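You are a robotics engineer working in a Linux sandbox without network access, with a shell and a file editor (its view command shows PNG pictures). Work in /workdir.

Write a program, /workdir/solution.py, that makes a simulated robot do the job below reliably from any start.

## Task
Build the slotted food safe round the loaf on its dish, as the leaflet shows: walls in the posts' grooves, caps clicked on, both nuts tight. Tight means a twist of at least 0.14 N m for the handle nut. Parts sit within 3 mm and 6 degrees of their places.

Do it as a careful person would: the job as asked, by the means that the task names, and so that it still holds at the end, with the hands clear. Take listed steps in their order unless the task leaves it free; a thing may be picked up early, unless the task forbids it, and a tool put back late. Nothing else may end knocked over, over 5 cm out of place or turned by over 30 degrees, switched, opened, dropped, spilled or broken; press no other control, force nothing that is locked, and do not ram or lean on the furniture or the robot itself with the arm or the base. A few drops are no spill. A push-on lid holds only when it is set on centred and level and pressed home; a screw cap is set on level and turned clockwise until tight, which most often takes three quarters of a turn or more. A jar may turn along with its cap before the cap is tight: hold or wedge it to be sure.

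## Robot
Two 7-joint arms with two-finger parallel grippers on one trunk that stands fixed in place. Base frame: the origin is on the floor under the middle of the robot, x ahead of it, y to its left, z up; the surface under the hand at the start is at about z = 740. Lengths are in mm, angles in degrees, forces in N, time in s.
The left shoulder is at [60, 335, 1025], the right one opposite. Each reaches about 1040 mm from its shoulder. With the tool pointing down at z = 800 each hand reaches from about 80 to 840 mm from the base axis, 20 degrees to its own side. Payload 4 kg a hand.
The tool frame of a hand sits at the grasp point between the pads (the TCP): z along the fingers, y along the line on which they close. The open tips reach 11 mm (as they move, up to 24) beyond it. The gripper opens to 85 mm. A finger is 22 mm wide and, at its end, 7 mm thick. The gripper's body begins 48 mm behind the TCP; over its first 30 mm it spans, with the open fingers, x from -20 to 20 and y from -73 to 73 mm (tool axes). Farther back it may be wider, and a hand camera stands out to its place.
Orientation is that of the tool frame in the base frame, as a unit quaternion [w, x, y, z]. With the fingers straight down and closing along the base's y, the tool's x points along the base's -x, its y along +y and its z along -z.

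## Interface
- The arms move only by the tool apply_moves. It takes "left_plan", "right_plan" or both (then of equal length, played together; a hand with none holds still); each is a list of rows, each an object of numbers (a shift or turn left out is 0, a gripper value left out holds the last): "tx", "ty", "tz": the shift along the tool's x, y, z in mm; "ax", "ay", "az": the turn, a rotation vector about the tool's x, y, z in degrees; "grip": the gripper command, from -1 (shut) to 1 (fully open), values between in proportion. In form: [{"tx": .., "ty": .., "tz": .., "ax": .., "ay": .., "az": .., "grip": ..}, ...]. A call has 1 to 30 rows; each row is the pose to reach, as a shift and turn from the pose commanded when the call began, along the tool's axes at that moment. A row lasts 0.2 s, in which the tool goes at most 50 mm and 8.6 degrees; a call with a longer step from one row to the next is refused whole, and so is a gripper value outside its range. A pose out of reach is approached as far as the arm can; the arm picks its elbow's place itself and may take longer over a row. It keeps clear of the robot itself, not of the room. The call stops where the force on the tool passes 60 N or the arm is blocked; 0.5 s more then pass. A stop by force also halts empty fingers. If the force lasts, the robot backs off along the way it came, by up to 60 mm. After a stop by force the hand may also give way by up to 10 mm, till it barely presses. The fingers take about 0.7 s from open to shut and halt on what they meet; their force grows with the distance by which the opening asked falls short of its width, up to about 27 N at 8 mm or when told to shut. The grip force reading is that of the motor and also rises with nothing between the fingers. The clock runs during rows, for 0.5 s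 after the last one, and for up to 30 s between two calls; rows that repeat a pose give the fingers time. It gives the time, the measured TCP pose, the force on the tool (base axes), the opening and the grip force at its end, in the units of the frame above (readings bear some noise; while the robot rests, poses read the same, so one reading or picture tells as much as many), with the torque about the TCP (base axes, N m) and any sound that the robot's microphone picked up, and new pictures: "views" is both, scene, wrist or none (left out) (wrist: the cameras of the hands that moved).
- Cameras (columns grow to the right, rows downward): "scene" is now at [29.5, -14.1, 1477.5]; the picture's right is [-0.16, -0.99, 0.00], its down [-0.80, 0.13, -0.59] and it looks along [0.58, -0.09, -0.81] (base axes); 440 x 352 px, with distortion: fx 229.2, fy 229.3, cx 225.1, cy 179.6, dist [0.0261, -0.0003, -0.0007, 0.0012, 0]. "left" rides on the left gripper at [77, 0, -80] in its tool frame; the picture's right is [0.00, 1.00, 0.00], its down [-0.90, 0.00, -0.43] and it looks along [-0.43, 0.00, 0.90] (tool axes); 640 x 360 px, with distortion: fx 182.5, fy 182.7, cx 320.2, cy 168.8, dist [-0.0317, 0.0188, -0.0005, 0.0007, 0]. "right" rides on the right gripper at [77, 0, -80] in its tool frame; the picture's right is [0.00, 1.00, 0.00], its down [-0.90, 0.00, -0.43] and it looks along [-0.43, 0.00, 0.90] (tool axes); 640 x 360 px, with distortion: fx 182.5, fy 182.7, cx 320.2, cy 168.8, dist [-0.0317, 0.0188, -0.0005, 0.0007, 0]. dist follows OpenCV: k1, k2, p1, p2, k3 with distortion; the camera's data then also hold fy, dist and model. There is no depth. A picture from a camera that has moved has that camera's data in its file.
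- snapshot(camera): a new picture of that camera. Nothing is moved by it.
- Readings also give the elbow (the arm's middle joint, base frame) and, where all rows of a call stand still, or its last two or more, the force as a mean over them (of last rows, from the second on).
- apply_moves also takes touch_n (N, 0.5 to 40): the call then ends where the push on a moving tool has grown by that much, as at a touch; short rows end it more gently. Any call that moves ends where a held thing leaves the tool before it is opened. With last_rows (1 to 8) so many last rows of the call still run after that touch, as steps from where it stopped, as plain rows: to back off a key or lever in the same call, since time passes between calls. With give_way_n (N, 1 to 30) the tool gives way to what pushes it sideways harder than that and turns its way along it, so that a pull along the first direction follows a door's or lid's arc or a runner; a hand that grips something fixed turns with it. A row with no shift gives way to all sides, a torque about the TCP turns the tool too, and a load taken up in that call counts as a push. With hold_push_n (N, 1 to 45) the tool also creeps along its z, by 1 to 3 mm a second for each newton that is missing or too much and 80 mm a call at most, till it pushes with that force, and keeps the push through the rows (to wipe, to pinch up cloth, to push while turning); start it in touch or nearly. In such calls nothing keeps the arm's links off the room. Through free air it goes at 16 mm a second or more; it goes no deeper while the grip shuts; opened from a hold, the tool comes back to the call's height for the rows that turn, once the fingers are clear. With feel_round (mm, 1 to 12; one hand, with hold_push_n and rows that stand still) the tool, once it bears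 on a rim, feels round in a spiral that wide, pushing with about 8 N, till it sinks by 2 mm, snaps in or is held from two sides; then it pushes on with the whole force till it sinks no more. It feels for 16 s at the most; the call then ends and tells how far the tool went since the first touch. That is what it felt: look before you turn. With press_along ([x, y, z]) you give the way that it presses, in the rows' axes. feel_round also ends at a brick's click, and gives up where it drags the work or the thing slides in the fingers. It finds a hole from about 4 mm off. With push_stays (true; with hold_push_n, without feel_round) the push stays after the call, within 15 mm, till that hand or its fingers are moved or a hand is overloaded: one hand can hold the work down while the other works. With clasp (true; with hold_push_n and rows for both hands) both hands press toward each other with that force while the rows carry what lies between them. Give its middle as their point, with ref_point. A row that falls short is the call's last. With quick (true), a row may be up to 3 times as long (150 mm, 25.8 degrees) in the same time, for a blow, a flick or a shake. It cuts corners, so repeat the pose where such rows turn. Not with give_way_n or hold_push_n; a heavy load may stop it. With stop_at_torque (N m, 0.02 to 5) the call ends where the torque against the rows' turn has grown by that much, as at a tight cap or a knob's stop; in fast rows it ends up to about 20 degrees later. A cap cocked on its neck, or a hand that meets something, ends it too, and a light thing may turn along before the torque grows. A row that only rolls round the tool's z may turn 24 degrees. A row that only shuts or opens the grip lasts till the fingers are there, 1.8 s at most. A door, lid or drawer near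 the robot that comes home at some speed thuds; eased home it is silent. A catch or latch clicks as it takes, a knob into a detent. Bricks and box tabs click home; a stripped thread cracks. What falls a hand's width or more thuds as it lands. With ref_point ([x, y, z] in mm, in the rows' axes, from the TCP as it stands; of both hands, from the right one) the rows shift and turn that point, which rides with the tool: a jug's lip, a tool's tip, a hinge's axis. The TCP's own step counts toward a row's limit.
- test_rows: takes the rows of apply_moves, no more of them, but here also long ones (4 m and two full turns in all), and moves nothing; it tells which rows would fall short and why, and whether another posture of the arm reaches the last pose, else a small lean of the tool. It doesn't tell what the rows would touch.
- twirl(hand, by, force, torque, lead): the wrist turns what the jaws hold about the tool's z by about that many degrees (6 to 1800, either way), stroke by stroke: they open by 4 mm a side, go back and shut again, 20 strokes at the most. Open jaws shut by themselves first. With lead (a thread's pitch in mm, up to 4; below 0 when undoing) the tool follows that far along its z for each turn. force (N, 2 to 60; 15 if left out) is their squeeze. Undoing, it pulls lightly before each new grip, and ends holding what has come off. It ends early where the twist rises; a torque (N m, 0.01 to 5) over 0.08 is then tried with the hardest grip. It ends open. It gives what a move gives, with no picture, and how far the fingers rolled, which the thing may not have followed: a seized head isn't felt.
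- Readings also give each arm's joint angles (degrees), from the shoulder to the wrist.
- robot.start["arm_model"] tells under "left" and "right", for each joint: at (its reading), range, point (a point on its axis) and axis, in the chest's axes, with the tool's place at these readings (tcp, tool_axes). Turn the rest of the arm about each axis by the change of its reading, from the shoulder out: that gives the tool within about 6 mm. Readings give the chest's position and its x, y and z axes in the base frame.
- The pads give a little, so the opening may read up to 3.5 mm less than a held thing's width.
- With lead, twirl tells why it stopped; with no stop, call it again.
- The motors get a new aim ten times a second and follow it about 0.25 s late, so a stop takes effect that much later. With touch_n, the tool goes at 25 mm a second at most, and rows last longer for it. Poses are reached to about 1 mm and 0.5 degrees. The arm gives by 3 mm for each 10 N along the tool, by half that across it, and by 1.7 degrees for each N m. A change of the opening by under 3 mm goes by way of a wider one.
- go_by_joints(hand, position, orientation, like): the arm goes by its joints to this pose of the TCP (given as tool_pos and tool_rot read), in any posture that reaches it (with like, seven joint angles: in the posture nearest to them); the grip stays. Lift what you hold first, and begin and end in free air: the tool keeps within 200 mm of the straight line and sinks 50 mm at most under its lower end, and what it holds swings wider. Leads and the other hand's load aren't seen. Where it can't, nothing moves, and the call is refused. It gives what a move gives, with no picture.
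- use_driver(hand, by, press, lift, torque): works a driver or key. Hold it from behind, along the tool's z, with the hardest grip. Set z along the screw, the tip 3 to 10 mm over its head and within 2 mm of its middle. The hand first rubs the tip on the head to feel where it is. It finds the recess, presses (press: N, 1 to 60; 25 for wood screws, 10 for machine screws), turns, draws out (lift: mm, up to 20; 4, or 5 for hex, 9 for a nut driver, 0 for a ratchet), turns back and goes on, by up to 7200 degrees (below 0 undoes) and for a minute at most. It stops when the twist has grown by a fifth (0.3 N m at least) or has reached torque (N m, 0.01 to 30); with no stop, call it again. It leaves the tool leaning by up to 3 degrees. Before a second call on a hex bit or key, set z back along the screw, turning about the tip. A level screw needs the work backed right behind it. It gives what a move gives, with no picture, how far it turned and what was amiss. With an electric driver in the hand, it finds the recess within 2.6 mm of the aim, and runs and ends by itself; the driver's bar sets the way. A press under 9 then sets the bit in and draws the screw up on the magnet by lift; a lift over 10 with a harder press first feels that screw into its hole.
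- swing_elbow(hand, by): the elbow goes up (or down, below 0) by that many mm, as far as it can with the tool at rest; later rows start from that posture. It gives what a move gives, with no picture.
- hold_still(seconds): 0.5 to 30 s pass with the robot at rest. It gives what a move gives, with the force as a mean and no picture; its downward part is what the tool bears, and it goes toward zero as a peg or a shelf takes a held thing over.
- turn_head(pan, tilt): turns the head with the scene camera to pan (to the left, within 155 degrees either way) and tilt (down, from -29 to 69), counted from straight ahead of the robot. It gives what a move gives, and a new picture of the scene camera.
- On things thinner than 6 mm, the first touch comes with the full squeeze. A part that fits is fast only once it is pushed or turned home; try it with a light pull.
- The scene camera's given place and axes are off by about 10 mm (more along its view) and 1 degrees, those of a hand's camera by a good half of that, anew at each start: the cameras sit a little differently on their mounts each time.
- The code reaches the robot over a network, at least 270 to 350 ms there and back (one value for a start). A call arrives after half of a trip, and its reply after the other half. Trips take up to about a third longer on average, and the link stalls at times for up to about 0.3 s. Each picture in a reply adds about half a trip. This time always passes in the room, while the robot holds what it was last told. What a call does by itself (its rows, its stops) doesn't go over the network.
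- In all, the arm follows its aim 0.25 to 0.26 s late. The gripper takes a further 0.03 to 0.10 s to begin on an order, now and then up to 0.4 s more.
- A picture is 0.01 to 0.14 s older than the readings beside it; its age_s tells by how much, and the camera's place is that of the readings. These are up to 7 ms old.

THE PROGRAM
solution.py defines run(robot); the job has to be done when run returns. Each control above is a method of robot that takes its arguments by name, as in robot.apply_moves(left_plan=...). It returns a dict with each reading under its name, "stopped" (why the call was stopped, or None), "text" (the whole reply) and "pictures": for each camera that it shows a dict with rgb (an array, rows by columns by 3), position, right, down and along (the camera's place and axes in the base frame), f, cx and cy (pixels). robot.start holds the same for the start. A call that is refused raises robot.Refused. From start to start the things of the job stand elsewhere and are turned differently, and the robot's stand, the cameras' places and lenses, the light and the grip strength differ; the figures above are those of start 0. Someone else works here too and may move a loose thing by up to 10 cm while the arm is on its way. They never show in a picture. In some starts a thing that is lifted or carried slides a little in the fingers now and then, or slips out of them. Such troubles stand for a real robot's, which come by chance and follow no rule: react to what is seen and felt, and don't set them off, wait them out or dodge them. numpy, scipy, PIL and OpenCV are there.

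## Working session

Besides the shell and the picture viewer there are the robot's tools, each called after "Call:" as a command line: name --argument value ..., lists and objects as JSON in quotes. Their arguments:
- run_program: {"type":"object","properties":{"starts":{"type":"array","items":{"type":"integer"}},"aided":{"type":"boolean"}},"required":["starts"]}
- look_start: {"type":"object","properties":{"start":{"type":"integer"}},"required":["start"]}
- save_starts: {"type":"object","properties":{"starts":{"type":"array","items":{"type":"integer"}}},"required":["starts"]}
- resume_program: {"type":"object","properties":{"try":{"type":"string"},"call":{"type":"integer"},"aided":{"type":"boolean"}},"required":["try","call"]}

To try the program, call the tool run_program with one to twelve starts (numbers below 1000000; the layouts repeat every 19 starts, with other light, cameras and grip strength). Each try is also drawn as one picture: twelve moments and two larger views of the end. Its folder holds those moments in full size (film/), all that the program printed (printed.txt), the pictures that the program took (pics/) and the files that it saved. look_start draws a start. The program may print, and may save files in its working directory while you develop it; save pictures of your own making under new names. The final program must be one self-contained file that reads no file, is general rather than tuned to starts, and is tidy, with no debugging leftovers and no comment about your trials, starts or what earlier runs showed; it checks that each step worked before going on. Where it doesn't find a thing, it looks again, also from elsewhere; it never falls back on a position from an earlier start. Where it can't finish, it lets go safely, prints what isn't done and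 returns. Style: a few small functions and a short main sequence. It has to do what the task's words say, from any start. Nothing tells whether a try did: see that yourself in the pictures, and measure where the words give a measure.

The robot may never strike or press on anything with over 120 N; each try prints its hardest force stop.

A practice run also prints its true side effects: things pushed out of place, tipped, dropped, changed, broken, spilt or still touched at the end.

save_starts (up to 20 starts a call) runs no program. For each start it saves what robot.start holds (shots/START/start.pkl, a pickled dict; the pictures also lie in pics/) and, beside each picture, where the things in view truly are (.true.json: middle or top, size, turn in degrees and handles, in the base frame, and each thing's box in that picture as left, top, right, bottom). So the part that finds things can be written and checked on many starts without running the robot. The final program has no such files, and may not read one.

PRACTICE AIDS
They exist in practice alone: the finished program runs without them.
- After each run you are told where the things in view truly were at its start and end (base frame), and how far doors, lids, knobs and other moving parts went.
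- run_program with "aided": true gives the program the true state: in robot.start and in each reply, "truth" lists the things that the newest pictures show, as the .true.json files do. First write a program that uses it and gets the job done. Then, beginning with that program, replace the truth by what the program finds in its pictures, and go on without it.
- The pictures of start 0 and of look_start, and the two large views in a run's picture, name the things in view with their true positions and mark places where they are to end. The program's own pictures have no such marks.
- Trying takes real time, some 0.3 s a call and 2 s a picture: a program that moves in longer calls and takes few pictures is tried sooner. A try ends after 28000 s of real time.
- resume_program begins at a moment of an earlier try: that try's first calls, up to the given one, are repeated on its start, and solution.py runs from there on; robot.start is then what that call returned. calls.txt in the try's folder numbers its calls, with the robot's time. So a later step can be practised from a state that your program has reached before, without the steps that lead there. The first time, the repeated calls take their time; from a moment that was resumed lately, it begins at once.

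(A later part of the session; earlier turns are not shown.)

```bash
cd /workdir; cat dev/h_steps.py
```

```text
# ---------------------------------------------------------------- taking and putting

def sight(cell, move):
    """Looks at a part from close by and takes note of how it lies. Gives the pictures."""
    part, kind = move.part, move.part.kind
    arm, opening = move.arm or cell.handiest(part.at[:3, 3]), move.grip.gape if move.arm else 40
    hover = raised(move.start @ move.grip.tool, 45) if move.arm else pointing_down(part.at[:3, 3] + (kind.size[2] + 60) * UP)
    stops = arm.lookouts(hover, opening)
    first = 1 if kind in (POST, WALL) else 2
    stops, shots = stops[:first][::-1] + stops[first:3], []
    for T in stops:
        shots.append(arm.look_from(T, opening))
        if len(shots) >= min(first, len(stops)):
            spread = np.minimum(kind.loose, (3, 3, 3 if len(shots) > 1 else 0.3, 4, 4, 10))
            found = fit_tumbled(shots, kind, part.at) if kind.tumbles else refit(shots, kind, part.at, spread)
            if found.share > 0.6 or found.share < 0.15:
                break
    if not shots or found.share < 0.42:
        cell.lose(part, part.at[:3, 3])
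        raise Trouble(f'the {kind.name} is not where it was seen')
    part.at = cell.settled(kind, found.at)
    return shots


def take(cell, move):
    arm, part, grip = move.arm, move.part, move.grip
    goal = move.start @ grip.tool
    cell.spoilt.append(goal)
    arm.travel(raised(goal, 45), grip.gape)
    arm.settle()
    poses = line(arm.aim, raised(goal, 25), 5)
    arm.follow(poses + line(poses[-1], goal, 5) + [goal], touch_n=6)
    if (arm.tool - goal)[2, 3] > 2.5:
        raise Trouble(f'the fingers met something at the {part.kind.name}')
    arm.jaws(grip.width - 4 if part.kind is LOAF else 0)
    if abs(arm.opening - grip.width + 0.5) > 3:
        raise Trouble(f'the fingers missed the {part.kind.name}')
    cell.spoilt.pop()
    arm.held, arm.width, arm.clicked = part, arm.opening, False
    arm.in_hand = moved(inv(grip.tool), (inv(arm.tool) @ goal)[:3, 3] * (1, 0, 1))
    arm.go(raised(arm.aim, 40), 14)


def lower(arm, goal, entry=0, touch=6):
    """Lowers the hand toward the goal till it touches. Tells how far above the goal that is."""
    height, heights = (arm.aim - goal)[2, 3], []
    while height > -9:
        height -= 2 if height < 9 or abs(height - entry - 2) < 8 else 5
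        heights.append(height)
    arm.follow([raised(goal, height) for height in heights], touch_n=touch)
    return (arm.tool - goal)[2, 3]


TAPS = [(0, 0, 0), (0, 1.3, 0), (0, -1.3, 0), (1.2, 0.6, 0.5), (-1.2, -0.6, 0.5), (1.2, -0.6, -0.5), (-1.2, 0.6, -0.5),
        (0, 2.5, 0), (0, -2.5, 0), (2.3, 0, 0), (-2.3, 0, 0)]


def tap_in(arm, goal, entry):
    """Taps a long part on its way in, a little aside each time, till it enters; pushed, it would swing in the fingers."""
    top, inside = entry + 6, max(entry - (11 if arm.held.kind is WALL else 4), 1.5)
    for x, y, yaw in TAPS:
        aside = goal @ arm.in_hand @ flat((x, y, 0), yaw) @ inv(arm.in_hand)
        over = [raised(T, top - (T - goal)[2, 3]) for T in (arm.aim, aside)]
        arm.follow(over + line(over[1], raised(aside, inside - 2.5), 0.75), touch_n=2.5)
        height = (arm.tool - goal)[2, 3]
        if height < inside:
            return lower(arm, aside)
        top = height + 2.5
    return height


def feel_in(arm, goal, entry):
    """Lowers a small part, and feels round for the way in where it sticks."""
    height = lower(arm, goal, entry)
    if height > entry / 2 + 0.5:
        arm.rows([np.eye(4)] * 3, hold_push_n=10, feel_round=3, press_along=(-arm.aim[2, :3]).tolist())
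        height = lower(arm, moved(goal, (*(arm.aim - goal)[:2, 3], 0)))
    return height


def seat(arm, goal, entry):
    """Brings the held part down into its place. Tells how far it stays above it."""
    kind = arm.held.kind
    height = (lower if kind is LOAF else feel_in if kind in (POST, CAP, NUT) else tap_in)(arm, goal, entry)
    if 2.5 < height < min(entry - 6, entry * 0.8):
        height = lower(arm, moved(goal, (*(arm.aim - goal)[:2, 3], 0)), touch=12)
    return height - 1.5 * (kind is CAP)


def release(arm, at, opening):
    arm.held.at, arm.held = at, None
    arm.follow([arm.aim] + line(arm.aim, raised(arm.aim, 45), 15), opening)


def set_down(move, at):
    """Sets the held part down by touch alone, into its stand if it has one."""
    arm, stand = move.arm, STANDS.get(move.part.kind.name)
    goal, entry = at @ inv(arm.in_hand), stand.size[2] if stand else 10
    arm.travel(raised(goal, entry + 20))
    arm.settle()
    arm.go(raised(goal, entry + 10), 5, touch_n=3)
    height = (seat if stand else lower)(arm, goal, entry)
    release(arm, raised(at, max(height - 1, 0)), move.grip.gape)


def aim(cell, arm, place, height):
    """Looks at the held part and at the safe, and stops so high over the place. Gives the tool's pose for the part to sit there."""
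    arm.settle()
    shot, kind = arm.look(), arm.held.kind
    found = refit([shot], kind, arm.held.at, (2, 0, 3 if kind is WALL else 1.5, 3 if kind is HANDLE else 0, 3, 0), frame=shot.tool)
    if found.share > 0.45:
        arm.in_hand = inv(shot.tool) @ found.at
    elif found.share < 0.2 and found.shown > 10:
        raise Trouble(f'the {kind.name} has slid in the fingers')
    if not cell.track([shot]):
        raise Trouble('the safe is not where it was seen')
    goal = cell.base @ place @ inv(arm.in_hand)
    if arm.follow(line(arm.aim, raised(goal, height + 4), 5) + [raised(goal, height)] * 2, touch_n=3):
        arm.go(raised(arm.aim, 8))
    return goal


def click(arm):
    """Presses a cap on, harder and harder. Tells whether it clicked."""
    for push in (14, 20, 28):
        if not arm.clicked:
            arm.go(raised(arm.aim, -12), 2, touch_n=push - max(arm.read('force')[2], 0) * 0.5)
    return arm.clicked


def inspect(cell, part, shots, sure):
    """Checks that a part sits in its place, with more pictures in case of doubt. sure: it was felt to go home."""
    kind = part.kind
    for last in (False, True):
        cell.track(shots)
        found = fit(shots, kind, part.at, (0.5, 0.5, 2, 0.3, 0.3, 3), CLOSE)
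        high = not sure and (found.at - part.at)[2, 3] > (1 if kind is CAP else 2)
        if kind is LOAF or found.share > (0.25 if sure else 0.4) and not high:
            return
        if not last:
            shots = cell.find_safe()
    if high:
        part.at, part.fitted = found.at, False
    else:
        cell.lose(part, part.at[:3, 3])
    raise Trouble(f'the {kind.name} is not in its place')


def put(cell, move):
    """Fits the held part to the safe and lets go of it."""
    arm, part, kind = move.arm, move.part, move.part.kind
    place, entry = inv(cell.base) @ move.goal, ENTRY[kind]
    arm.travel(raised(move.goal @ inv(arm.in_hand), max(entry, ROD_TOP - place[2, 3]) + 17))
    if kind in (DISH, LOAF):
        aim(cell, arm, place, entry + 17)
    for _ in range(4):
        goal = aim(cell, arm, place, entry + 7)
        height = seat(arm, goal, entry)
        if height < min(entry / 2, 7):
            break
        arm.go(raised(arm.aim, entry + 17 - height), 10)
    else:
        raise Trouble(f'the {kind.name} does not go in')
    sure = click(arm) if kind is CAP else height < 2.5
    part.fitted = True
    release(arm, cell.base @ place, move.grip.gape)
    inspect(cell, part, [arm.look()], sure)


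def vacant(cell, kind):
    return [place for place in PLACES[kind] if not any(gap(part.at, cell.base @ place) < 10 for part in cell.fitted(kind))]


def bring(cell, kind):
    """Fits one more part of this kind, or brings it to where it is better taken."""
    if not cell.loose(kind):
        cell.seek(kind)
    move = Planner(cell).next_move(kind, vacant(cell, kind))
    sight(cell, move)
    move = Planner(cell).way(move.part, move.place)
    if not move.arm:
        raise Trouble(f'no hand gets at the {kind.name}')
    take(cell, move)
    try:
        set_down(move, move.goal) if move.place is None else put(cell, move)
    finally:
        if move.arm.held:
            set_down(move, move.start)


# ---------------------------------------------------------------- setting right and tightening

def centre(cell, part):
    """Shifts the loaf till it lies in the middle."""
    place, = PLACES[part.kind]
    for last in (False, False, True):
        cell.track(sight(cell, Planner(cell).fitting(part, place)))
        off, askew = gap(part.at, cell.base), abs(wrap(yaw_of(inv(cell.base) @ part.at), 180))
        if off < (2.5 if last else 1.6) and askew < 4:
            return
        move = Planner(cell).fitting(part, place)
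        if last or not move.arm:
            raise Trouble(f'the {part.kind.name} lies {off:.1f} mm off the middle')
        take(cell, move)
        set_down(move, move.goal)


def best_hold(cell, tools, swing=0):
    """The arm and the pose, of these, at which it works with the least strain."""
    return min(itertools.product(cell.arms, tools),
               key=lambda pair: pair[0].strain(pair[1] @ np.array(rolls(-swing, swing))).max() + 0.3 * pair[0].parked)


def rolls(*angles):
    return [pose(turn=(0, 0, angle)) for angle in angles]


def square(cell, post):
    """Turns a post back that the walls have twisted, by pressing the side of the fingers on one of its outer faces."""
    faces = [flat((0, 0, 0), turn) @ pointing_down((-25, 0, 70 + tip(6)), 180) for turn in (0, 90)]
    arm, tool = best_hold(cell, [post.at @ face for face in faces])
    face = inv(post.at) @ tool
    for last in (False, False, True):
        shot = arm.look_from(raised(post.at @ face, 38), 6)
        cell.track([shot])
        found = fit([shot], POST, post.at, (0.7, 0.7, 0.3, 0, 0, 6), CLOSE)
        askew = abs(wrap(yaw_of(found.at) - yaw_of(post.at)))
        if askew < (4.5 if last else 2.5):
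            return
        if last:
            raise Trouble(f'a post stays twisted by {askew:.0f} degrees')
        tool = moved(post.at, (*(found.at - post.at)[:2, 3], 0)) @ face
        arm.settle()
        if not arm.go(tool, 5, touch_n=5):
            arm.follow([tool @ pose((x, 0, 0)) for x in (1.5, 3, 4, 5, 5.7, 5.7)], touch_n=4)
        arm.follow([tool] + line(tool, raised(tool, 38), 15))


SWING, LOBE, TIGHT = 42, 45, 0.21


def roll_of(arm, hold):
    return turn_of(inv(hold) @ arm.aim)[2]


def stroke(arm, hold, rows):
    """Goes back with open fingers and turns the nut on with a light grip. Tells whether it resisted."""
    arm.rows(rolls(*np.linspace(0, -SWING - roll_of(arm, hold), 5)), 30)
    return arm.rows(rolls(*np.linspace(0, 2 * SWING, rows + 1)), 17, stop_at_torque=0.1)


def wrench(arm, hold):
    """Turns the nut on in small steps with the hardest grip, pressing the safe onto the board. Tells whether it got tight."""
    if roll_of(arm, hold) > 0:
        arm.rows(rolls(0, -LOBE / 2, -LOBE), 30)
    arm.jaws(0)
    arm.rows([pose((0, 0, 4))])
    proofs = 0
    for _ in range(int((SWING - roll_of(arm, hold)) / 4)):
        if proofs < 2:
            arm.rows(rolls(2, 4))
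            proofs += arm.read('wrist_torque')[2] >= TIGHT
    arm.follow([arm.aim, raised(arm.aim, (hold - arm.aim)[2, 3])], 30)
    return proofs >= 2


def tighten(cell, nut):
    """Turns a nut down stroke by stroke till it is tight."""
    holds = [cell.base @ pointing_down((*(inv(cell.base) @ nut.at)[:2, 3], ROOF_TOP + 8.5 + tip(20)), yaw) for yaw in (0, 180)]
    arm, hold = best_hold(cell, holds, SWING)
    place = inv(cell.base) @ hold
    inspect(cell, nut, [arm.look_from(raised(hold, 45), 30)], True)
    hold = cell.base @ place
    arm.settle()
    if arm.follow(line(arm.aim, hold, 5) + [hold], touch_n=6):
        raise Trouble('the fingers met something at the nut')
    tight = any(stroke(arm, hold, 4 if count < 21 else 8) and wrench(arm, hold) for count in range(34))
    arm.follow([arm.aim] + line(arm.aim, raised(arm.aim, 45), 15), 30)
    nut.at = raised(nut.at, BOARD + ROOF_TOP + 6 - nut.at[2, 3])
    inspect(cell, nut, [arm.look()], False)
    if not tight:
        raise Trouble('a nut does not get tight')


# ---------------------------------------------------------------- the job

def let_go(cell):
    """Empties the hands and lifts them clear."""
    for arm in cell.arms:
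        if arm.held:
            lower(arm, raised(arm.aim, BOARD - arm.aim[2, 3]))
            release(arm, arm.tool @ arm.in_hand, arm.opening + 13)
        elif not arm.parked:
            arm.follow([arm.aim] + line(arm.aim, raised(arm.aim, 50), 15), min(max(arm.opening + 6, 20), 85))


FINISH = {LOAF: (centre, LOAF), WALL: (square, POST), NUT: (tighten, NUT)}


def build(cell, kind):
    """Fits all parts of a kind and does the work that follows. After trouble it makes sure of the safe and goes on."""
    finish, what = FINISH.get(kind, (None, None))
    for _ in range(3 * KIT[kind] + 10):
        unfinished = [part for part in cell.fitted(what) if not part.finished]
        try:
            if vacant(cell, kind):
                bring(cell, kind)
            elif unfinished:
                finish(cell, unfinished[0])
                unfinished[0].finished = True
            else:
                return
        except Trouble as trouble:
            print(f'Trouble: {trouble}')
            let_go(cell)
            cell.find_safe()
    raise Trouble(f'too many attempts at the {kind.name}')


def run(robot):
    cell, todo = Cell(robot), list(PLACES)
    try:
        cell.survey()
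        while todo:
            build(cell, todo[0])
            todo.pop(0)
    except Trouble as trouble:
        print(f'Not done: {", ".join(kind.name for kind in todo)} ({trouble})')
    for arm in cell.arms:
        arm.park()
```

```bash
cd /workdir; cat dev/c_vision.py; cat build.py
```

```text
# ---------------------------------------------------------------- pictures

HAND_CAMERA = pose((77, 0, -80), (0, -25.48, 0)) @ pose(turn=(0, 0, 90))


def ramp(value, low, high):
    return np.clip((value - low) / (high - low), 0, 1).astype(np.float32)


def sample(image, uv):
    uv = np.asarray(uv, np.float32)
    return cv2.remap(image, uv[..., 0], uv[..., 1], cv2.INTER_LINEAR, borderMode=cv2.BORDER_REPLICATE)


class Camera:
    """What has been learnt of a camera: how it sits on its mount, and its colour cast."""

    def __init__(self):
        self.mount = np.eye(4)
        self.cast = np.zeros(2)


class Shot:
    def __init__(self, picture, camera):
        self.camera = camera
        self.rgb = picture['rgb'].astype(np.float32)
        u, _, v = np.linalg.svd(np.array([picture['right'], picture['down'], picture['along']], float).T)
        self.given = pose(picture['position'])
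        self.given[:3, :3] = u @ v
        self.focal = np.array([picture['f'], picture.get('fy', picture['f'])])
        self.centre = np.array([picture['cx'], picture['cy']])
        self.dist = np.array(picture.get('dist', np.zeros(5)), float)
        self.tool = self.given @ inv(HAND_CAMERA)
        self.things = []            # what is known to stand about
        self.colours = {}

    @property
    def place(self):
        return self.given @ self.camera.mount

    def project(self, points, place=None):
        q = carry(inv(self.place if place is None else place), points)
        xy = np.clip(q[..., :2] / np.maximum(q[..., 2:], 1.0), -4, 4)
        x, y = xy[..., 0], xy[..., 1]
        k1, k2, p1, p2, k3 = self.dist
        r = x * x + y * y
        g = 1 + r * (k1 + r * (k2 + r * k3))
        bent = np.stack([x * g + 2 * p1 * x * y + p2 * (r + 2 * x * x), y * g + p1 * (r + 2 * y * y) + 2 * p2 * x * y], -1)
        return bent * self.focal + self.centre

    def inside(self, uv, margin=1):
        return ((uv >= margin) & (uv <= np.array(self.rgb.shape[1::-1]) - 1 - margin)).all(-1)

    @cached_property
    def ratios(self):
        log = np.log(cv2.GaussianBlur(self.rgb, (0, 0), 0.6) + 8)
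        return log[..., [0, 2]] - log[..., [1]]

    def likeness(self, colour):
        """How much each pixel is of a colour, from 0 to 1."""
        key = colour, *self.camera.cast
        if key not in self.colours:
            self.colours[key] = self.colour_map(colour)
        return self.colours[key]

    def colour_map(self, colour):
        red, blue = np.moveaxis(self.ratios - self.camera.cast, -1, 0)
        level = self.rgb.max(-1)
        if colour == 'green':
            return ramp(-red - blue, 0.3, 0.75) * ramp(-red, 0.02, 0.2)
        if colour == 'yellow':
            return ramp(-blue - 2 * red, 0.08, 0.3) * (ramp(-blue, 0.3, 0.5) * 0.6 + ramp(-blue, 0.55, 1.1) * 0.4) * ramp(red, -0.15, 0.0)
        if colour == 'dark':
            return 1 - ramp(level, 40, 150)
        if colour == 'brown':
            return ramp(red + 0.6 * blue, 0.04, 0.1) * ramp(red, 0.15, 0.3)
        if colour == 'wood':
            return ramp(red, 0.05, 0.15) * ramp(-blue, 0.2, 0.32)
        pale = ramp(blue, -0.36, -0.15) * ramp(red, -0.35, -0.2) * ramp(level, 40, 110)
        if colour == 'rim':
            return pale * ramp(cv2.morphologyEx(np.log(self.rgb.min(-1) + 20), cv2.MORPH_TOPHAT, np.ones((7, 7))), 0.05, 0.4)
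        return pale * (0.3 + 0.7 * np.maximum(ramp(red + blue, -0.135, -0.075), ramp(level, 225, 245)))

    def shows(self, points, kind, T):
        """Which points of a part are not hidden by other things."""
        others = [thing for thing in self.things if thing.kind is not kind or norm((thing.at - T)[:3, 3]) > 15]
        return ~np.any([np.zeros(len(points), bool)] + [thing.hides(self.place[:3, 3], carry(T, points)) for thing in others], 0)

    def cover(self, parts):
        """The pixels that these parts hide."""
        mask = np.zeros(self.rgb.shape[:2], np.uint8)
        for part in parts:
            for cloud in [np.vstack(part.kind.pieces)] if part.kind.pieces else []:
                points = carry(part.at, cloud)
                points = points[carry(inv(self.place), points)[:, 2] > 30]
                if len(points) > 2:
                    cv2.fillConvexPoly(mask, cv2.convexHull(self.project(points).round().astype(np.int32)), 1)
        return cv2.dilate(mask, np.ones((5, 5)))


# ---------------------------------------------------------------- fitting outlines

def outline(shot, cloud, T):
    """Points (in the part's frame) along the outline of a convex piece, with their pixels and outward normals."""
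    q = carry(inv(shot.place) @ T, cloud)
    if q[:, 2].min() < 10:
        return np.zeros((0, 3)), np.zeros((0, 2)), np.zeros((0, 2))
    plane = q[:, :2] / q[:, 2:] * shot.focal
    hull = cv2.convexHull(plane.astype(np.float32), returnPoints=False).ravel()
    hull = np.r_[hull, hull[0]]
    run = np.r_[0, np.cumsum(np.linalg.norm(np.diff(plane[hull], axis=0), axis=1) + 1e-9)]
    at = np.linspace(0, run[-1], int(np.clip(run[-1] / 2, 12, 300)), endpoint=False) + 0.01
    side = np.clip(np.searchsorted(run, at) - 1, 0, len(hull) - 2)
    share = ((at - run[side]) / (run[side + 1] - run[side]))[:, None]
    a, b = cloud[hull[side]], cloud[hull[side + 1]]
    points = a + (b - a) * share
    uv = shot.project(carry(T, points))
    along = shot.project(carry(T, points + (b - a) * 0.01)) - uv
    normal = np.c_[along[:, 1], -along[:, 0]] / (np.linalg.norm(along, axis=1, keepdims=True) + 1e-12)
    keep = shot.inside(uv, 3)
    return points[keep], uv[keep], normal[keep]


def find_edges(shot, likeness, uv, normal, reach):
    """How far along each normal the part ends, and whether such an edge is there at all.

    Within a short reach, a sharp edge also counts where the same colour goes on behind it."""
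    t = np.arange(-reach - 3, reach + 3.01, 0.5)
    line = uv[:, None] + normal[:, None] * t[:, None]
    like, rgb = sample(likeness, line), sample(shot.rgb, line)
    rgb -= 0.6 * rgb.mean(-1, keepdims=True)    # so that the edge of a shadow counts for less
    inner, outer = (like[:, :-12] + like[:, 2:-10]) / 2, (like[:, 10:-2] + like[:, 12:]) / 2
    slope = cv2.GaussianBlur(np.linalg.norm(rgb[:, 2:] - rgb[:, :-2], axis=2), (5, 1), 1.0)
    before, here, after = slope[:, 4:-6], slope[:, 5:-5], slope[:, 6:-4]
    step = np.maximum(inner - outer, 0.35 * np.minimum(inner, outer) * (here > 3.5) * (reach <= 3))
    merit = step * np.sqrt(here) * (here >= before) * (here > after) * (1 - 0.3 * (t[6:-6] / reach) ** 2)
    k = (np.arange(len(uv)), merit.argmax(1))
    shift = 0.25 * (before[k] - after[k]) / np.minimum(before[k] - 2 * here[k] + after[k], -1e-6)
    return t[6:-6][k[1]] + shift, (merit[k] > 0) & (step[k] > 0.25)


def facing(shot, rings, T):
    """Those of a part's rings, on its top or its underside, that the camera looks at."""
    eye = (inv(T) @ shot.place)[:3, 3]
    return [ring for ring in rings if between(eye - ring[0], UP if ring[0, 2] else -UP) < 65]


def match(shot, kind, T, reach):
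    """Outline points of a part that meet an edge in the picture, and how many were looked for."""
    traces = [(*outline(shot, cloud, T), sign, dark) for clouds, sign, dark in
              ((kind.pieces, 1, False), (facing(shot, kind.holes, T), -1, False), (facing(shot, kind.sockets, T), 1, True)) for cloud in clouds]
    points, uv, normal, dark = map(np.concatenate, zip(*[(points, uv, normal * sign, np.full(len(uv), dark)) for points, uv, normal, sign, dark in traces]))
    seen = shot.shows(points, kind, T) | (kind is PADS)
    offset, good = np.zeros(len(uv)), np.zeros(len(uv), bool)
    for these, colour in ((seen & ~dark, kind.colour), (seen & dark, 'dark')):
        if these.any():
            offset[these], good[these] = find_edges(shot, shot.likeness(colour), uv[these], normal[these], reach)
    return points[good], (uv + normal * offset[:, None])[good], normal[good], int(seen.sum())


def tamed(miss, scale):
    """Misses as they count in a sum of squares: large ones hardly more than small ones."""
    return np.sign(miss) * scale * np.sqrt(np.log1p((miss / scale) ** 2))


@dataclass
class Fit:
    at: np.ndarray
    met: int                        # outline points that lie on an edge of a picture
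    shown: int                      # outline points in view

    @property
    def share(self):
        return self.met / max(self.shown, 1)

    @property
    def score(self):
        return self.met - (self.shown - self.met) / 2


CLOSE, MEDIUM, WIDE = (3, 2, 1.5), (8, 5, 3, 2, 1.5), (24, 16, 8, 5, 3, 2, 1.5, 1.5)


def fit(shots, kind, T, spread, reaches=MEDIUM, frame=None, riders=(), camera=None):
    """The pose near T at which a part's outline best meets the pictures' edges, looked for within these reaches in turn.

    spread tells how far the pose may be off along and about each axis of frame (the part's own, if left out).
    riders are other parts that move with it, each as its kind and its pose in the part's frame.
    With camera, that camera's mount is fitted too, with the help of the open pads in its pictures."""
    frame = T if frame is None else frame
    views = [(shot, what, at) for shot in shots for what, at in [(kind, np.eye(4)), *riders]]
    pads = [(shot, PADS, shot.tool) for shot in shots if camera]
    scale = np.r_[spread, (10, 10, 10, 1, 1, 1) if camera else np.zeros(6), 0.3]
    free = scale > 0
    mount = camera.mount if camera else None

    def unpack(x):
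        full = np.zeros(13)
        full[free] = x * scale[free]
        if camera:
            camera.mount = mount @ pose(full[6:9], full[9:12])
        return frame @ pose(full[:3], full[3:6]) @ inv(frame) @ T, full[12]

    def misses(x):
        part, swell = unpack(x)
        return np.concatenate([((shot.project(carry(at if what is PADS else part @ at, points)) - uv) * normal).sum(1)
                               + swell * (what is not PADS) for shot, what, at, points, uv, normal, _ in matches])

    x = np.zeros(free.sum())
    for reach in reaches:
        part = unpack(x)[0]
        matches = [(shot, what, at, *match(shot, what, at if what is PADS else part @ at, reach))
                   for shot, what, at in views + (pads if reach < 6 else [])]
        trust = min(1.0, np.sqrt(30 * len(matches) / (len(misses(x)) + 1)))
        x = least_squares(lambda y: np.r_[trust * tamed(misses(y), max(reach / 4, 0.4)), 0.5 * y], x, max_nfev=8).x
    return Fit(unpack(x)[0], int((np.abs(misses(x)) < 0.8).sum()), sum(shown for *_, shown in matches))


def refit(shots, kind, T, spread, reaches=MEDIUM, **options):
    """The fit near T or, where that is clearly better, one from a wider search."""
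    near = fit(shots, kind, T, spread, reaches, **options)
    wide = near if near.share > 0.7 else fit(shots, kind, T, 4 * np.array(spread), WIDE[1:], **options)
    return wide if wide.share > near.share + 0.12 and wide.met > 1.2 * near.met else near


def hollow(shots, kind, T):
    """From -1 to 1: whether the pictures show a black hole where the part would show its socket."""
    depths = []
    for shot in shots:
        for socket in facing(shot, kind.sockets, T):
            middle = socket.mean(0)
            inner, rim = (sample(shot.rgb[..., 1] + 10, shot.project(carry(T, middle + (socket - middle) * size))[None]) for size in (0.4, 1.6))
            depths.append(np.log(np.median(rim) / inner.mean()))
    return np.clip(np.mean(depths) / 0.4 - 1, -1, 1) if depths else 0


def fit_tumbled(shots, kind, T):
    """The best fit of a small round part near T, whichever way up it lies."""
    fits = []
    for tilt in (0, *kind.tumbles):
        for yaw in range(0, 360, 60) if tilt % 180 else [0]:
            frame = flat(kind.middle(fits[0].at if fits else T), yaw)
            start = frame @ pose(turn=(0, tilt, 0)) @ pose(-UP * kind.size[2] / 2)
            free = (0, 12, 20) if tilt % 180 else (0, 0, 0)
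            fits.append(fit(shots, kind, start, (6, 6, 6, *free), MEDIUM if fits else WIDE[1:], frame))
    return max(fits, key=lambda found: found.score / max(found.shown, 1) + 0.4 * hollow(shots, kind, found.at) + 0.08 * (abs(found.at[2, 2]) > 0.9999))


def quarter_turned(shots, kind, T):
    """Of the four quarter turns of a square part, the one at which its marks lie on dark places."""
    turns, dark = [T @ flat((0, 0, 0), yaw) for yaw in (0, 90, 180, 270)], np.zeros(4)
    for shot in shots:
        pits = cv2.morphologyEx(np.log(shot.rgb[..., 1] + 20), cv2.MORPH_BLACKHAT, np.ones((9, 9)))
        uv = np.array([shot.project(carry(turn, kind.marks)) for turn in turns])
        if shot.inside(uv).all():
            dark += sample(pits, uv).mean(1)
    return turns[dark.argmax()]


def best_views(shots, kind, T, known, count=5):
    """The nearest pictures in which neither the hand nor a known thing hides the part."""
    corners = carry(T, np.vstack(kind.pieces))[None]

    def worth(shot):
        uv, free = shot.project(corners), cv2.blur(shot.rgb.max(-1), (7, 7)) * (1 - shot.cover(known))
        return (shot.inside(uv, 4) & (sample(free, uv) > 50)).mean() ** 2 / norm((shot.place - T)[:3, 3])
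    return sorted(shots, key=worth)[-count:]


# ---------------------------------------------------------------- maps of the table

class Chart:
    """A level grid over the table, onto which pictures are laid."""

    def __init__(self, centre, half, step, level=BOARD):
        self.step, self.level = step, level
        self.xy = np.stack(np.meshgrid(*[c + np.arange(-h, h + step / 2, step) for c, h in zip(centre[:2], half)], indexing='ij'), -1)

    def lay(self, shot, image, z):
        """The picture's values at height z, and where the picture shows that place."""
        uv = shot.project(np.dstack([self.xy, np.full(self.xy.shape[:2], z)]))
        return sample(image, uv), shot.inside(uv)

    def agreed(self, shots, colour, z, known=()):
        """The share of the pictures that show the colour there, of those in which nothing known hides the place."""
        votes = 0
        for shot in shots:
            like = shot.likeness(colour)
            free = 1 - shot.cover(known)
            both, seen = self.lay(shot, np.dstack([like, np.maximum(like, ramp(shot.rgb.max(-1), 50, 80))]) * free[..., None], z)
            votes = votes + both * seen[..., None]
        return votes[..., 0] / (votes[..., 1] + 0.5)

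    def stencil(self, patch, yaw, open_back):
        """Weights that give the mean inside a patch less the mean round it."""
        _, _, length, width, rim = patch
        count = int((np.hypot(length, width) / 2 + 2 * rim) / self.step) + 2
        axis = np.arange(-count, count + 1) * self.step
        local = np.dstack(np.meshgrid(axis, axis, indexing='ij')) @ flat((0, 0, 0), yaw)[:2, :2]
        out = (np.abs(local) - (length / 2, width / 2)).max(-1)
        inner = ramp(-out, -1, 1)
        outer = ramp(out, 1, 3) * (out < rim + 3) * (local[..., 1] < (width / 2 if open_back else np.inf))
        return inner / inner.sum() - outer / outer.sum()

    def search(self, shots, kind, known):
        """The places that look most like the part, best first, as (score, pose)."""
        layers = [self.agreed(shots, colour, self.level + z, known) for colour, z, *_ in kind.patches]
        best, turn = np.zeros(self.xy.shape[:2], np.float32), np.zeros(self.xy.shape[:2])
        for yaw in np.arange(-120, -60, 2) if kind in (LEAFLET, PLANK) else np.arange(0, 180, min(30, 400 / kind.size[0])):
            score = np.min([cv2.filter2D(layer, -1, self.stencil(patch, yaw, kind is LEAFLET))
                            for layer, patch in zip(layers, kind.patches)], 0)
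            turn[score > best], best = yaw, np.maximum(best, score)
        while best.max() > 0.12:
            index = np.unravel_index(best.argmax(), best.shape)
            T = flat((*self.xy[index], self.level), turn[index])
            yield float(best[index]), T
            local = np.abs((self.xy - T[:2, 3]) @ T[:2, :2])
            best[(local < np.multiply(kind.size[:2], 0.9) + 6).all(-1)] = 0


def rough_base(shots):
    return next(Chart((550, 0), (350, 500), 4).search(shots, BASE, []))[1]


def gauge(shots, base):
    """Learns a hand camera's colour cast from the table and its mount from the base. Gives the base's pose."""
    camera = shots[0].camera
    plate, table = Chart(base[:3, 3], (60, 60), 8), Chart(base[:3, 3], (260, 520), 8)
    for chart, z, colour, within in ((plate, BOARD + PLATE, (-0.66, -0.40), 9), (table, TABLE, (-0.08, -0.09), 0.07)):
        laid = [chart.lay(shot, np.dstack([shot.ratios - colour, shot.rgb.max(-1)]), z) for shot in shots]
        casts = np.concatenate([values[seen & (values[..., 2] > 70), :2] for values, seen in laid])
        camera.cast = np.median(casts[np.abs(casts - camera.cast).max(1) < within], 0)
    return fit(shots, BASE, base, BASE.loose, WIDE, camera=camera).at


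def detect(shots, kind, count, chart, known):
    """Fits for up to count parts of a kind, apart from the known ones."""
    start = {LEAFLET: pose((0, -12, -8), (-27, 0, 0)), PLANK: pose((TABLE - BOARD) * UP)}.get(kind, np.eye(4))
    ranked = []
    for score, T in itertools.islice(chart.search(shots, kind, known), count + 2 * (kind in KIT)):
        views = best_views(shots, kind, T, known) if kind in KIT else shots
        found = fit(views, kind, T @ start, kind.loose)
        found.at = quarter_turned(views, kind, found.at) if kind.marks else found.at
        ranked.append((score + found.share / 2, found))
    return [found for _, found in sorted(ranked, key=lambda pair: -pair[0])[:count]]
import sys,glob,pickle,base64
# build.py EXPERIMENT [RUN CALL]
src=''.join(open(f).read() for f in sorted(glob.glob('/workdir/dev/[a-h]_*.py')))
if sys.argv[1]!='final':
    ck=None
    if len(sys.argv)>2:
        tag,blob=pickle.load(open(f'/workdir/runs/{sys.argv[2]}/ck.pkl','rb'))[int(sys.argv[3])]; ck=base64.b64encode(blob).decode(); print('from',tag)
    src+=open('/workdir/dev/harness.py').read()+f'CK = {ck!r}\n'
    x=open(f'/workdir/dev/{sys.argv[1]}.py').read()
    src+=(open('/workdir/dev/known.txt').read() if 'skip_survey' in x else '')+x
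compile(src,'s','exec'); open('/workdir/solution.py','w').write(src)
```

```bash
cd /workdir; cat dev/harness.py; for f in x4 x5 x8 x9; do echo "--- $f"; cat dev/$f.py; done; cat brief.sh short.sh; cat dev/show.py; cat dev/fake.py; ls runs | tail -20; ls dev
```

```text
# ================================================================ development harness
import pickle, base64, time, traceback
np.set_printoptions(precision=2, suppress=True, linewidth=200)
KINDS = {k.name: k for k in [BASE, LEAFLET, PLANK, ROD, *STANDS.values(), *KIT]}
LOG = []
def log(*a):
    LOG.append(' '.join(f'{x:.2f}' if isinstance(x, float) else str(x) for x in a))
def vec(T): return np.r_[T[:3, 3], turn_of(T)]
class Spy:
    def __init__(s, robot, n=0): s.r, s.n, s.pics, s.cell, s.truth = robot, n, [], None, []
    def __getattr__(s, name):
        f = getattr(s.r, name)
        if not callable(f) or name == 'Refused': return f
        def g(**k):
            r = f(**k); s.n += 1
            if r.get('time_s', 0) - s.r.start['time_s'] > LIMIT[1]: raise RuntimeError('too long')
            if name == 'snapshot':
                log(f'#{s.n} look', k['camera']); s.truth = r.get('truth') or []
                pic = r['pictures'][k['camera']]
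                s.pics.append((s.n, k['camera'], {**pic, 'rgb': cv2.imencode('.webp', pic['rgb'], [cv2.IMWRITE_WEBP_QUALITY, 101])[1], 'opening': r.get(k['camera'] + '_opening')}, r.get('truth'), dump(s.cell) if s.cell else None))
                return r
            side = k.get('hand') or ('left' if 'left_plan' in k else 'right')
            o = {a: b for a, b in k.items() if not a.endswith('_plan') and a not in ('quick', 'hand', 'position', 'orientation', 'like')}
            rows = k.get(side + '_plan')
            if side + '_tool_pos' in r:
                log(f'#{s.n} t{r["time_s"]:.0f}', name[:5], side[0], len(rows) if rows else '', o or '', np.array(r[side + '_tool_pos']), 'F', np.array(r[side + '_force']),
                    'M', np.array(r[side + '_wrist_torque']), 'op', r[side + '_opening'], r[side + '_grasp_force'], (r['stopped'] or '').replace('the force on the tool changed by as much as was asked; the commanded pose now lies on the row\'s line, as far along as the tool got', 'TOUCH'),
                    *[f'{a}={r[a]}' for a in r if a not in STD and not a.startswith(('left', 'right', 'stopped'))])
            if name not in ('apply_moves', 'go_by_joints') or 'feel_round' in k: log('   TEXT', ' | '.join(l for l in r['text'].split('\n') if not l.startswith(('left_', 'right_', 'chest', 'head', 'time_s'))))
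            return r
        return g
STD = {'stopped', 'text', 'time_s', 'chest position', 'chest axes', 'head pan, tilt', 'pictures', 'truth'}
_fit = fit
def fit(shots, kind, T, *a, **k):
    F = _fit(shots, kind, T, *a, **k); R = F.at
    if len(shots) < 4 and not QUIET and kind.name not in ('board',): log('   fit', kind.name, 'share', F.share, F.shown, 'shift', (R - T)[:3, 3].round(1), 'turn', turn_of(R @ inv(T)).round(1), 'at', R[:3, 3].round(1), 'yaw', yaw_of(R))
    return F
QUIET = []
_tumbled = fit_tumbled
def fit_tumbled(shots, kind, T):
    QUIET.append(1); F = _tumbled(shots, kind, T); QUIET.pop()
    log('   tumbled', kind.name, 'share', F.share, F.shown, 'mid', kind.middle(F.at).round(1), 'was', kind.middle(T).round(1), 'tilt', float(tilt_of(F.at)), 'yaw', yaw_of(F.at))
    return F
def plain(cell, v):
    if isinstance(v, Part): return ('part', cell.parts.index(v)) if v in cell.parts else ('newpart', {**v.__dict__, 'kind': v.kind.name})
    if isinstance(v, Camera): return ('camera', dict(v.__dict__))
    if isinstance(v, list) and v and isinstance(v[0], tuple): return ('lost', [(k.name, p) for k, p in v])
    return ('v', v)
def dump(cell):
    return pickle.dumps(dict(parts=[{**p.__dict__, 'kind': p.kind.name} for p in cell.parts], n=cell.robot.n,
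        cell={a: plain(cell, b) for a, b in cell.__dict__.items() if a not in ('robot', 'state', 'arms', 'parts')},
        arms=[{a: plain(cell, b) for a, b in arm.__dict__.items() if a != 'cell'} for arm in cell.arms]))
def restore(robot, blob):
    d = pickle.loads(blob); cell = Cell.__new__(Cell); cell.robot, cell.state = robot, robot.start
    mk = lambda p: Part(**{**p, 'kind': KINDS[p['kind']]})
    cell.parts = [mk(p) for p in d['parts']]
    def un(t):
        if t[0] == 'part': return cell.parts[t[1]]
        if t[0] == 'newpart': return mk(t[1])
        if t[0] == 'camera':
            c = Camera(); c.__dict__.update(t[1]); return c
        if t[0] == 'lost': return [(KINDS[k], p) for k, p in t[1]]
        return t[1]
    cell.__dict__.update({a: un(b) for a, b in d['cell'].items()})
    cell.arms = []
    for a in d['arms']:
        arm = Arm.__new__(Arm); arm.cell = cell; arm.__dict__.update({x: un(y) for x, y in a.items()}); cell.arms.append(arm)
        arm.__dict__.setdefault('clicked', False)
        if 'aim' not in a and robot.start: arm.aim = arm.tool
    robot.n = d['n']
    return cell
CKS = {}
def ck(cell, tag):
    CKS[cell.robot.n] = (tag, dump(cell)); log('== CK', cell.robot.n, tag, f'wall {time.time() - T0:.0f} cpu {time.process_time():.0f}')
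NAMES={'wall':'slotted wall','post':'corner post','roof':'slotted roof','dish':'cake dish','loaf':'carrot cake loaf','handle':'bow handle','cap':'rod cap','nut':'handle nut','base':'food safe base'}
def versus(truth, kind, T):
    mid = carry(T, UP * {'base': 55, 'roof': 11}.get(kind.name, kind.size[2] / 2))
    c = sorted([t for t in truth or [] if t['name'] == NAMES[kind.name] and norm(mid - t['centre']) < 25], key=lambda t: norm(mid - t['centre']))
    return np.r_[mid - c[0]['centre'], wrap(yaw_of(T) - c[0]['yaw'], kind.period) if kind.period else 0, tilt_of(T), c[0]['tilt']].round(1) if c else None
def vs(cell, *parts):
    if cell.robot.truth: log('   VS', *[f'{p.kind.name} {versus(cell.robot.truth, p.kind, p.at)}' for p in parts], 'base', versus(cell.robot.truth, BASE, cell.base))
def spy_on(name, before=None, after=None):
    f = globals()[name]
    def g(*a, **k):
        if before: before(*a)
        try: r = f(*a, **k)
        except Trouble as e:
            if not getattr(e, 'told', 0): log('!! TROUBLE in', name, e); e.told = 1
            raise
        if after: after(r, *a)
        return r
    globals()[name] = g
def anchor(cell):
    for arm in cell.arms:
        if not arm.parked and ANCHOR:
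            arm.by_joints(arm.tool, arm.read('joint angles').tolist())
ANCHOR = False
spy_on('sight', lambda c, m: log('SIGHT', m.part.kind.name, m.arm and m.arm.side, float(m.cost), m.part.at[:3, 3].round(1)), lambda r, c, m: vs(c, m.part))
spy_on('take', lambda c, m: log('TAKE', m.part.kind.name, m.arm.side, float(m.cost), 'grip', float(m.grip.cost), m.start[:3, 3].round(1), 'tilt', float(tilt_of(m.start)), 'lean', 180 - tilt_of(m.start @ m.grip.tool), '->', 'STOP' if m.place is None else '', vec(inv(c.base) @ m.goal).round(0), 'lean', 180 - tilt_of(m.goal @ m.grip.tool)))
spy_on('aim', None, lambda r, c, arm, *a: (vs(c, Part(arm.held.kind, Shot0[0].tool @ arm.in_hand)), log('   off', (arm.tool - r)[:2, 3])))
spy_on('seat', None, lambda r, arm, goal, entry: log('HEIGHT', float(r), 'off', (arm.tool - goal)[:2, 3]))
spy_on('click', None, lambda r, arm: log('CLICK', r))
spy_on('put', None, lambda r, c, m: vs(c, m.part))
spy_on('set_down', lambda m, at: log('SET_DOWN', at[:3, 3].round(1)))
spy_on('bring', None, lambda r, c, k: (anchor(c), ck(c, k.name)))
for _n in ('centre', 'square', 'tighten'): spy_on(_n, lambda c, p, _n=_n: log(_n.upper(), vec(inv(c.base) @ p.at).round(0)), lambda r, c, p, _n=_n: (vs(c, p), anchor(c), ck(c, _n)))
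FINISH = {k: (globals()[f.__name__], w) for k, (f, w) in FINISH.items()}
TROUBLES, LIMIT = [], [4, 2200]
def lg(c):
    log('LET_GO'); TROUBLES.append(1)
    if len(TROUBLES) >= LIMIT[0]: raise RuntimeError('enough troubles')
spy_on('let_go', lg)
_reckon = Arm.reckon
def reckon(self, *a):
    was = self.aim @ pose(a[0][-1, :3], a[0][-1, 3:])
    short = _reckon(self, *a); i = max(i for i in range(len(LOG) - 3, len(LOG)) if i >= 0 and LOG[i][0] == '#')
    LOG[i] += f' e {(self.tool - (was if a[1] else self.aim))[:3, 3].round(1)} {norm(turn_of(inv(self.aim) @ self.tool)):.1f}'
    j = self.read('joint angles')
    if short or abs(j[2]) > 75 or abs(j[4]) > 95 or j[5] < 0: LOG[i] += f' JOINTS {j.round()} model {np.round(self.wrist(self.tool))} short {short}'
    return short
Arm.reckon = reckon
Shot0 = [None]
_look = Arm.look
def look(self):
    Shot0[0] = _look(self); return Shot0[0]
Arm.look = look
_run, _Cell = run, Cell
def experiment(cell):
    global Cell
    Cell = lambda robot: cell
    _run(cell.robot)
def run(robot):
    global T0
    T0 = time.time(); spy = Spy(robot)
    cell = restore(spy, base64.b64decode(CK)) if CK else Cell(spy)
    spy.cell = cell
    try: experiment(cell)
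    except Exception as e:
        log(traceback.format_exc()); print('EXC', repr(e))
    finally:
        ck(cell, 'end')
        open('log.txt', 'w').write('\n'.join(LOG) + '\n'); pickle.dump(CKS, open('ck.pkl', 'wb')); pickle.dump(spy.pics, open('pics.pkl', 'wb'))
--- x4
ANCHOR = True
--- x5

--- x8
ANCHOR = True
Cell.survey = lambda c: [arm.by_joints(arm.tool, arm.read('joint angles').tolist()) for arm in c.arms]
_build = build
def build(cell, kind):
    order = list(PLACES)
    if not any(cell.fitted(k) for k in order[order.index(kind) + 1:]): _build(cell, kind)
--- x9
ANCHOR = True
Cell.survey = lambda c: [arm.by_joints(arm.tool, arm.read('joint angles').tolist()) for arm in c.arms]
_build = build
def build(cell, kind):
    order = list(PLACES)
    if not any(cell.fitted(k) for k in order[order.index(kind) + 1:]): _build(cell, kind)
del PLACES[CAP]; LIMIT[:] = 2, 520
#!/bin/bash
# brief.sh RUN: events and contact moves only
./short.sh $1 400 | sed -e "s/'press_along[^}]*}/}/" -e 's/ F \[[^]]*\]//' -e 's/ turn \[[^]]*\]//' -e 's/ base None//' | grep -v -E '^#[0-9]+ t[0-9]+ (apply|go_by) . [0-9]* ?\[[^a-z]*op [0-9. ]*(e [^a-z]*)?$' | cut -c1-${2:-130}
#!/bin/bash
# short.sh RUN [width]: the log without noise
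sed -e 's/ M \[[^]]*\]//' -e 's/stopped in row \([0-9]*\) ([a-z]* hand): TOUCH/TOUCH@\1/' -e "s/{'touch_n': /{t/" -e 's/  */ /g' -e 's/\[ /[/g' -e 's/ \]/]/g' -e 's/\. / /g' -e 's/\.\]/]/g' /workdir/runs/$1/log.txt | grep -v -E '^#[0-9]+ look' | cut -c1-${2:-260}
exec(open('/workdir/lib.py').read()); exec(open('/workdir/dev/harness.py').read())
import sys,re
class Rb: start={}; n=0
def true_of(s,kind,T): return versus(s.truth,kind,T)
def shots_of(run):
    out={}; ops={}; op={}
    for l in open(f'/workdir/runs/{run}/log.txt'):
        m=re.match(r'#(\d+) t\d+ \S+ ([lr]) .* op ([\d.]+)',l)
        if m: op[m[2]]=float(m[3])
        m=re.match(r'#(\d+) look (.)',l)
        if m: ops[int(m[1])]=op.get(m[2],85)
    for n,side,pic,truth,blob in pickle.load(open(f'/workdir/runs/{run}/pics.pkl','rb')):
        if pic['rgb'].ndim<3: pic['rgb']=cv2.imdecode(pic['rgb'],1)
        cell=restore(Rb(),blob); arm=cell.arms[side=='left']; s=Shot(pic,arm.camera); s.cell,s.arm,s.truth=cell,arm,truth; out[n]=s
        if arm.held: arm.held.at=s.tool@arm.in_hand
        s.things=[Part(p.kind,p.at,p.fitted) for p in cell.parts]+[Part(hand(round(ops.get(n,85))),s.tool)]
    return out
if __name__=='__main__':
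    S=shots_of(sys.argv[1]); ims=[]
    for n in map(int,sys.argv[2:]):
        s=S[n]; items=[(s.arm.held.kind,s.tool@s.arm.in_hand)] if s.arm.held else []
        im=draw(s,items,2)[100:,340:940]; im=(255*(im/255.)**0.7).astype(np.uint8); cv2.putText(im,str(n),(5,25),0,0.8,(255,255,0),2); ims.append(im)
    tile(ims,min(len(ims),3))
exec(open('/workdir/dev/t12.py').read().split("if __name__")[0])
n=int(sys.argv[1]); FAIL=float(sys.argv[2]) if sys.argv[2:] else 0
c0=make(n); tumble(c0,n); rng=np.random.default_rng(int(sys.argv[3]) if sys.argv[3:] else 0)
def fit(shots,kind,T,*a,**k): return Fit(T.copy(),0 if rng.random()<FAIL/3 else 90,100)
def fit_tumbled(shots,kind,T):
    t=tilt_of(T)
    return Fit(kind.resting(flat(T[:3,3]),BOARD) if 1<t<25 else T,90,100)
def detect(shots,kind,count,chart,known): return [Fit(flat((400+rng.random()*50,-250+rng.random()*50,BOARD)),90,100)]
exec(open('/workdir/dev/harness.py').read()); CK=None; LIMIT[:]=99,9999
class Fake:
    class Refused(Exception): pass
    def __init__(s):
        s.start=c0.robot.start; s.st={k:v for k,v in s.start.items() if k!='truth'}; s.st['text']=''; s.st['stopped']=None; s.k=0; s.t=0
    def T(s,h):
        T=pose(s.st[h+'_tool_pos']); T[:3,:3]=Rotation.from_quat(np.roll(s.st[h+'_tool_rot'],-1)).as_matrix(); return T
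    def set(s,h,T): s.st={**s.st,h+'_tool_pos':T[:3,3].tolist(),h+'_tool_rot':np.roll(Rotation.from_matrix(T[:3,:3]).as_quat(),1).tolist(),'time_s':s.t}
    def apply_moves(s,**k):
        h='left' if 'left_plan' in k else 'right'; rows=k[h+'_plan']; assert 1<=len(rows)<=30; prev=np.eye(4); s.t+=.85+.2*len(rows)
        for r in rows:
            P=pose([r[a] for a in('tx','ty','tz')],[r[a] for a in('ax','ay','az')]); d=vec(inv(prev)@P); prev=P
            assert norm(d[:3])<=50 and (norm(d[3:])<=(25 if k.get('quick') else 8.6) or norm(d[:5])<1e-6 and abs(d[5])<=24),d
        s.set(h,s.T(h)@P); s.st['stopped']=None; s.st['heard']='snap'
        if 'grip' in r:
            o=(r['grip']+1)*42.6; near=[p for p in c0.parts if p.kind in KIT and p.distance(carry(s.T(h),[[0,0,15]]))<6]
            if near and o<s.st[h+'_opening']: o=max(o,GRIPS[min(near,key=lambda p:(not p.fitted and 0,p.distance(carry(s.T(h),[[0,0,18]])))).kind][0].width)
            s.st[h+'_opening']=o
        if 'stop_at_torque' in k:
            s.k+=1
            if s.k%20==0: s.st['stopped']='torque'; s.st[h+'_wrist_torque']=[0,0,.22]
        if len(rows)==2 and 'grip' not in r: s.st[h+'_wrist_torque']=[0,0,rng.random()*.5]
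        if rng.random()<FAIL/5: s.st['stopped']='the held thing left the tool'
        return s.st
    def go_by_joints(s,hand,position,orientation,like):
        s.st={**s.st,hand+'_tool_pos':position,hand+'_tool_rot':orientation}; return s.st
    def snapshot(s,camera):
        P=s.T(camera)@HAND_CAMERA; s.t+=.5
        return {**s.st,'pictures':{camera:{**s.start['pictures'][camera],'position':P[:3,3],'right':P[:3,0],'down':P[:3,1],'along':P[:3,2]}}}
spy=Spy(Fake()); c0.robot=spy; spy.cell=c0; T0=time.time()
Cell.survey=lambda c:[a.unwind(a.home) for a in c.arms]
experiment(c0); print('t',spy.r.t,'calls',spy.n,'pics',len(spy.pics),'cpu',time.process_time()); open('/tmp/fake.log','w').write('\n'.join(LOG))
013_start10
014_start14
015_start12
015_start18
015_start2
015_start3
015_start32
015_start4
015_start5
015_start6
015_start9
016_start120
017_start120
018_start120
019_start120
020_start120
021_start120
022_start120
023_start120
024_start120
a_geom.py
b_shapes.py
c_vision.py
cal0.py
col.py
e1.py
e2.py
e3.py
e_arm.py
f_cell.py
fake.py
g_plan.py
h_steps.py
harness.py
hist.py
known.txt
m1.py
mk3.py
shapefit.py
show.py
t1.py
t10.py
t11.py
t12.py
t13.py
t14.py
t15.py
t16.py
t17.py
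t18.py
t19.py
t2.py
t20.py
t21.py
t22.py
t23.py
t24.py
t25.py
t26.py
t27.py
t28.py
t29.py
t3.py
t30.py
t31.py
t32.py
t33.py
t34.py
t35.py
t36.py
t4.py
t5.py
t6.py
t7.py
t8.py
t9.py
x0.py
x1.py
x2.py
x3.py
x4.py
x5.py
x6.py
x7.py
x8.py
x9.py
z_survey.py
```

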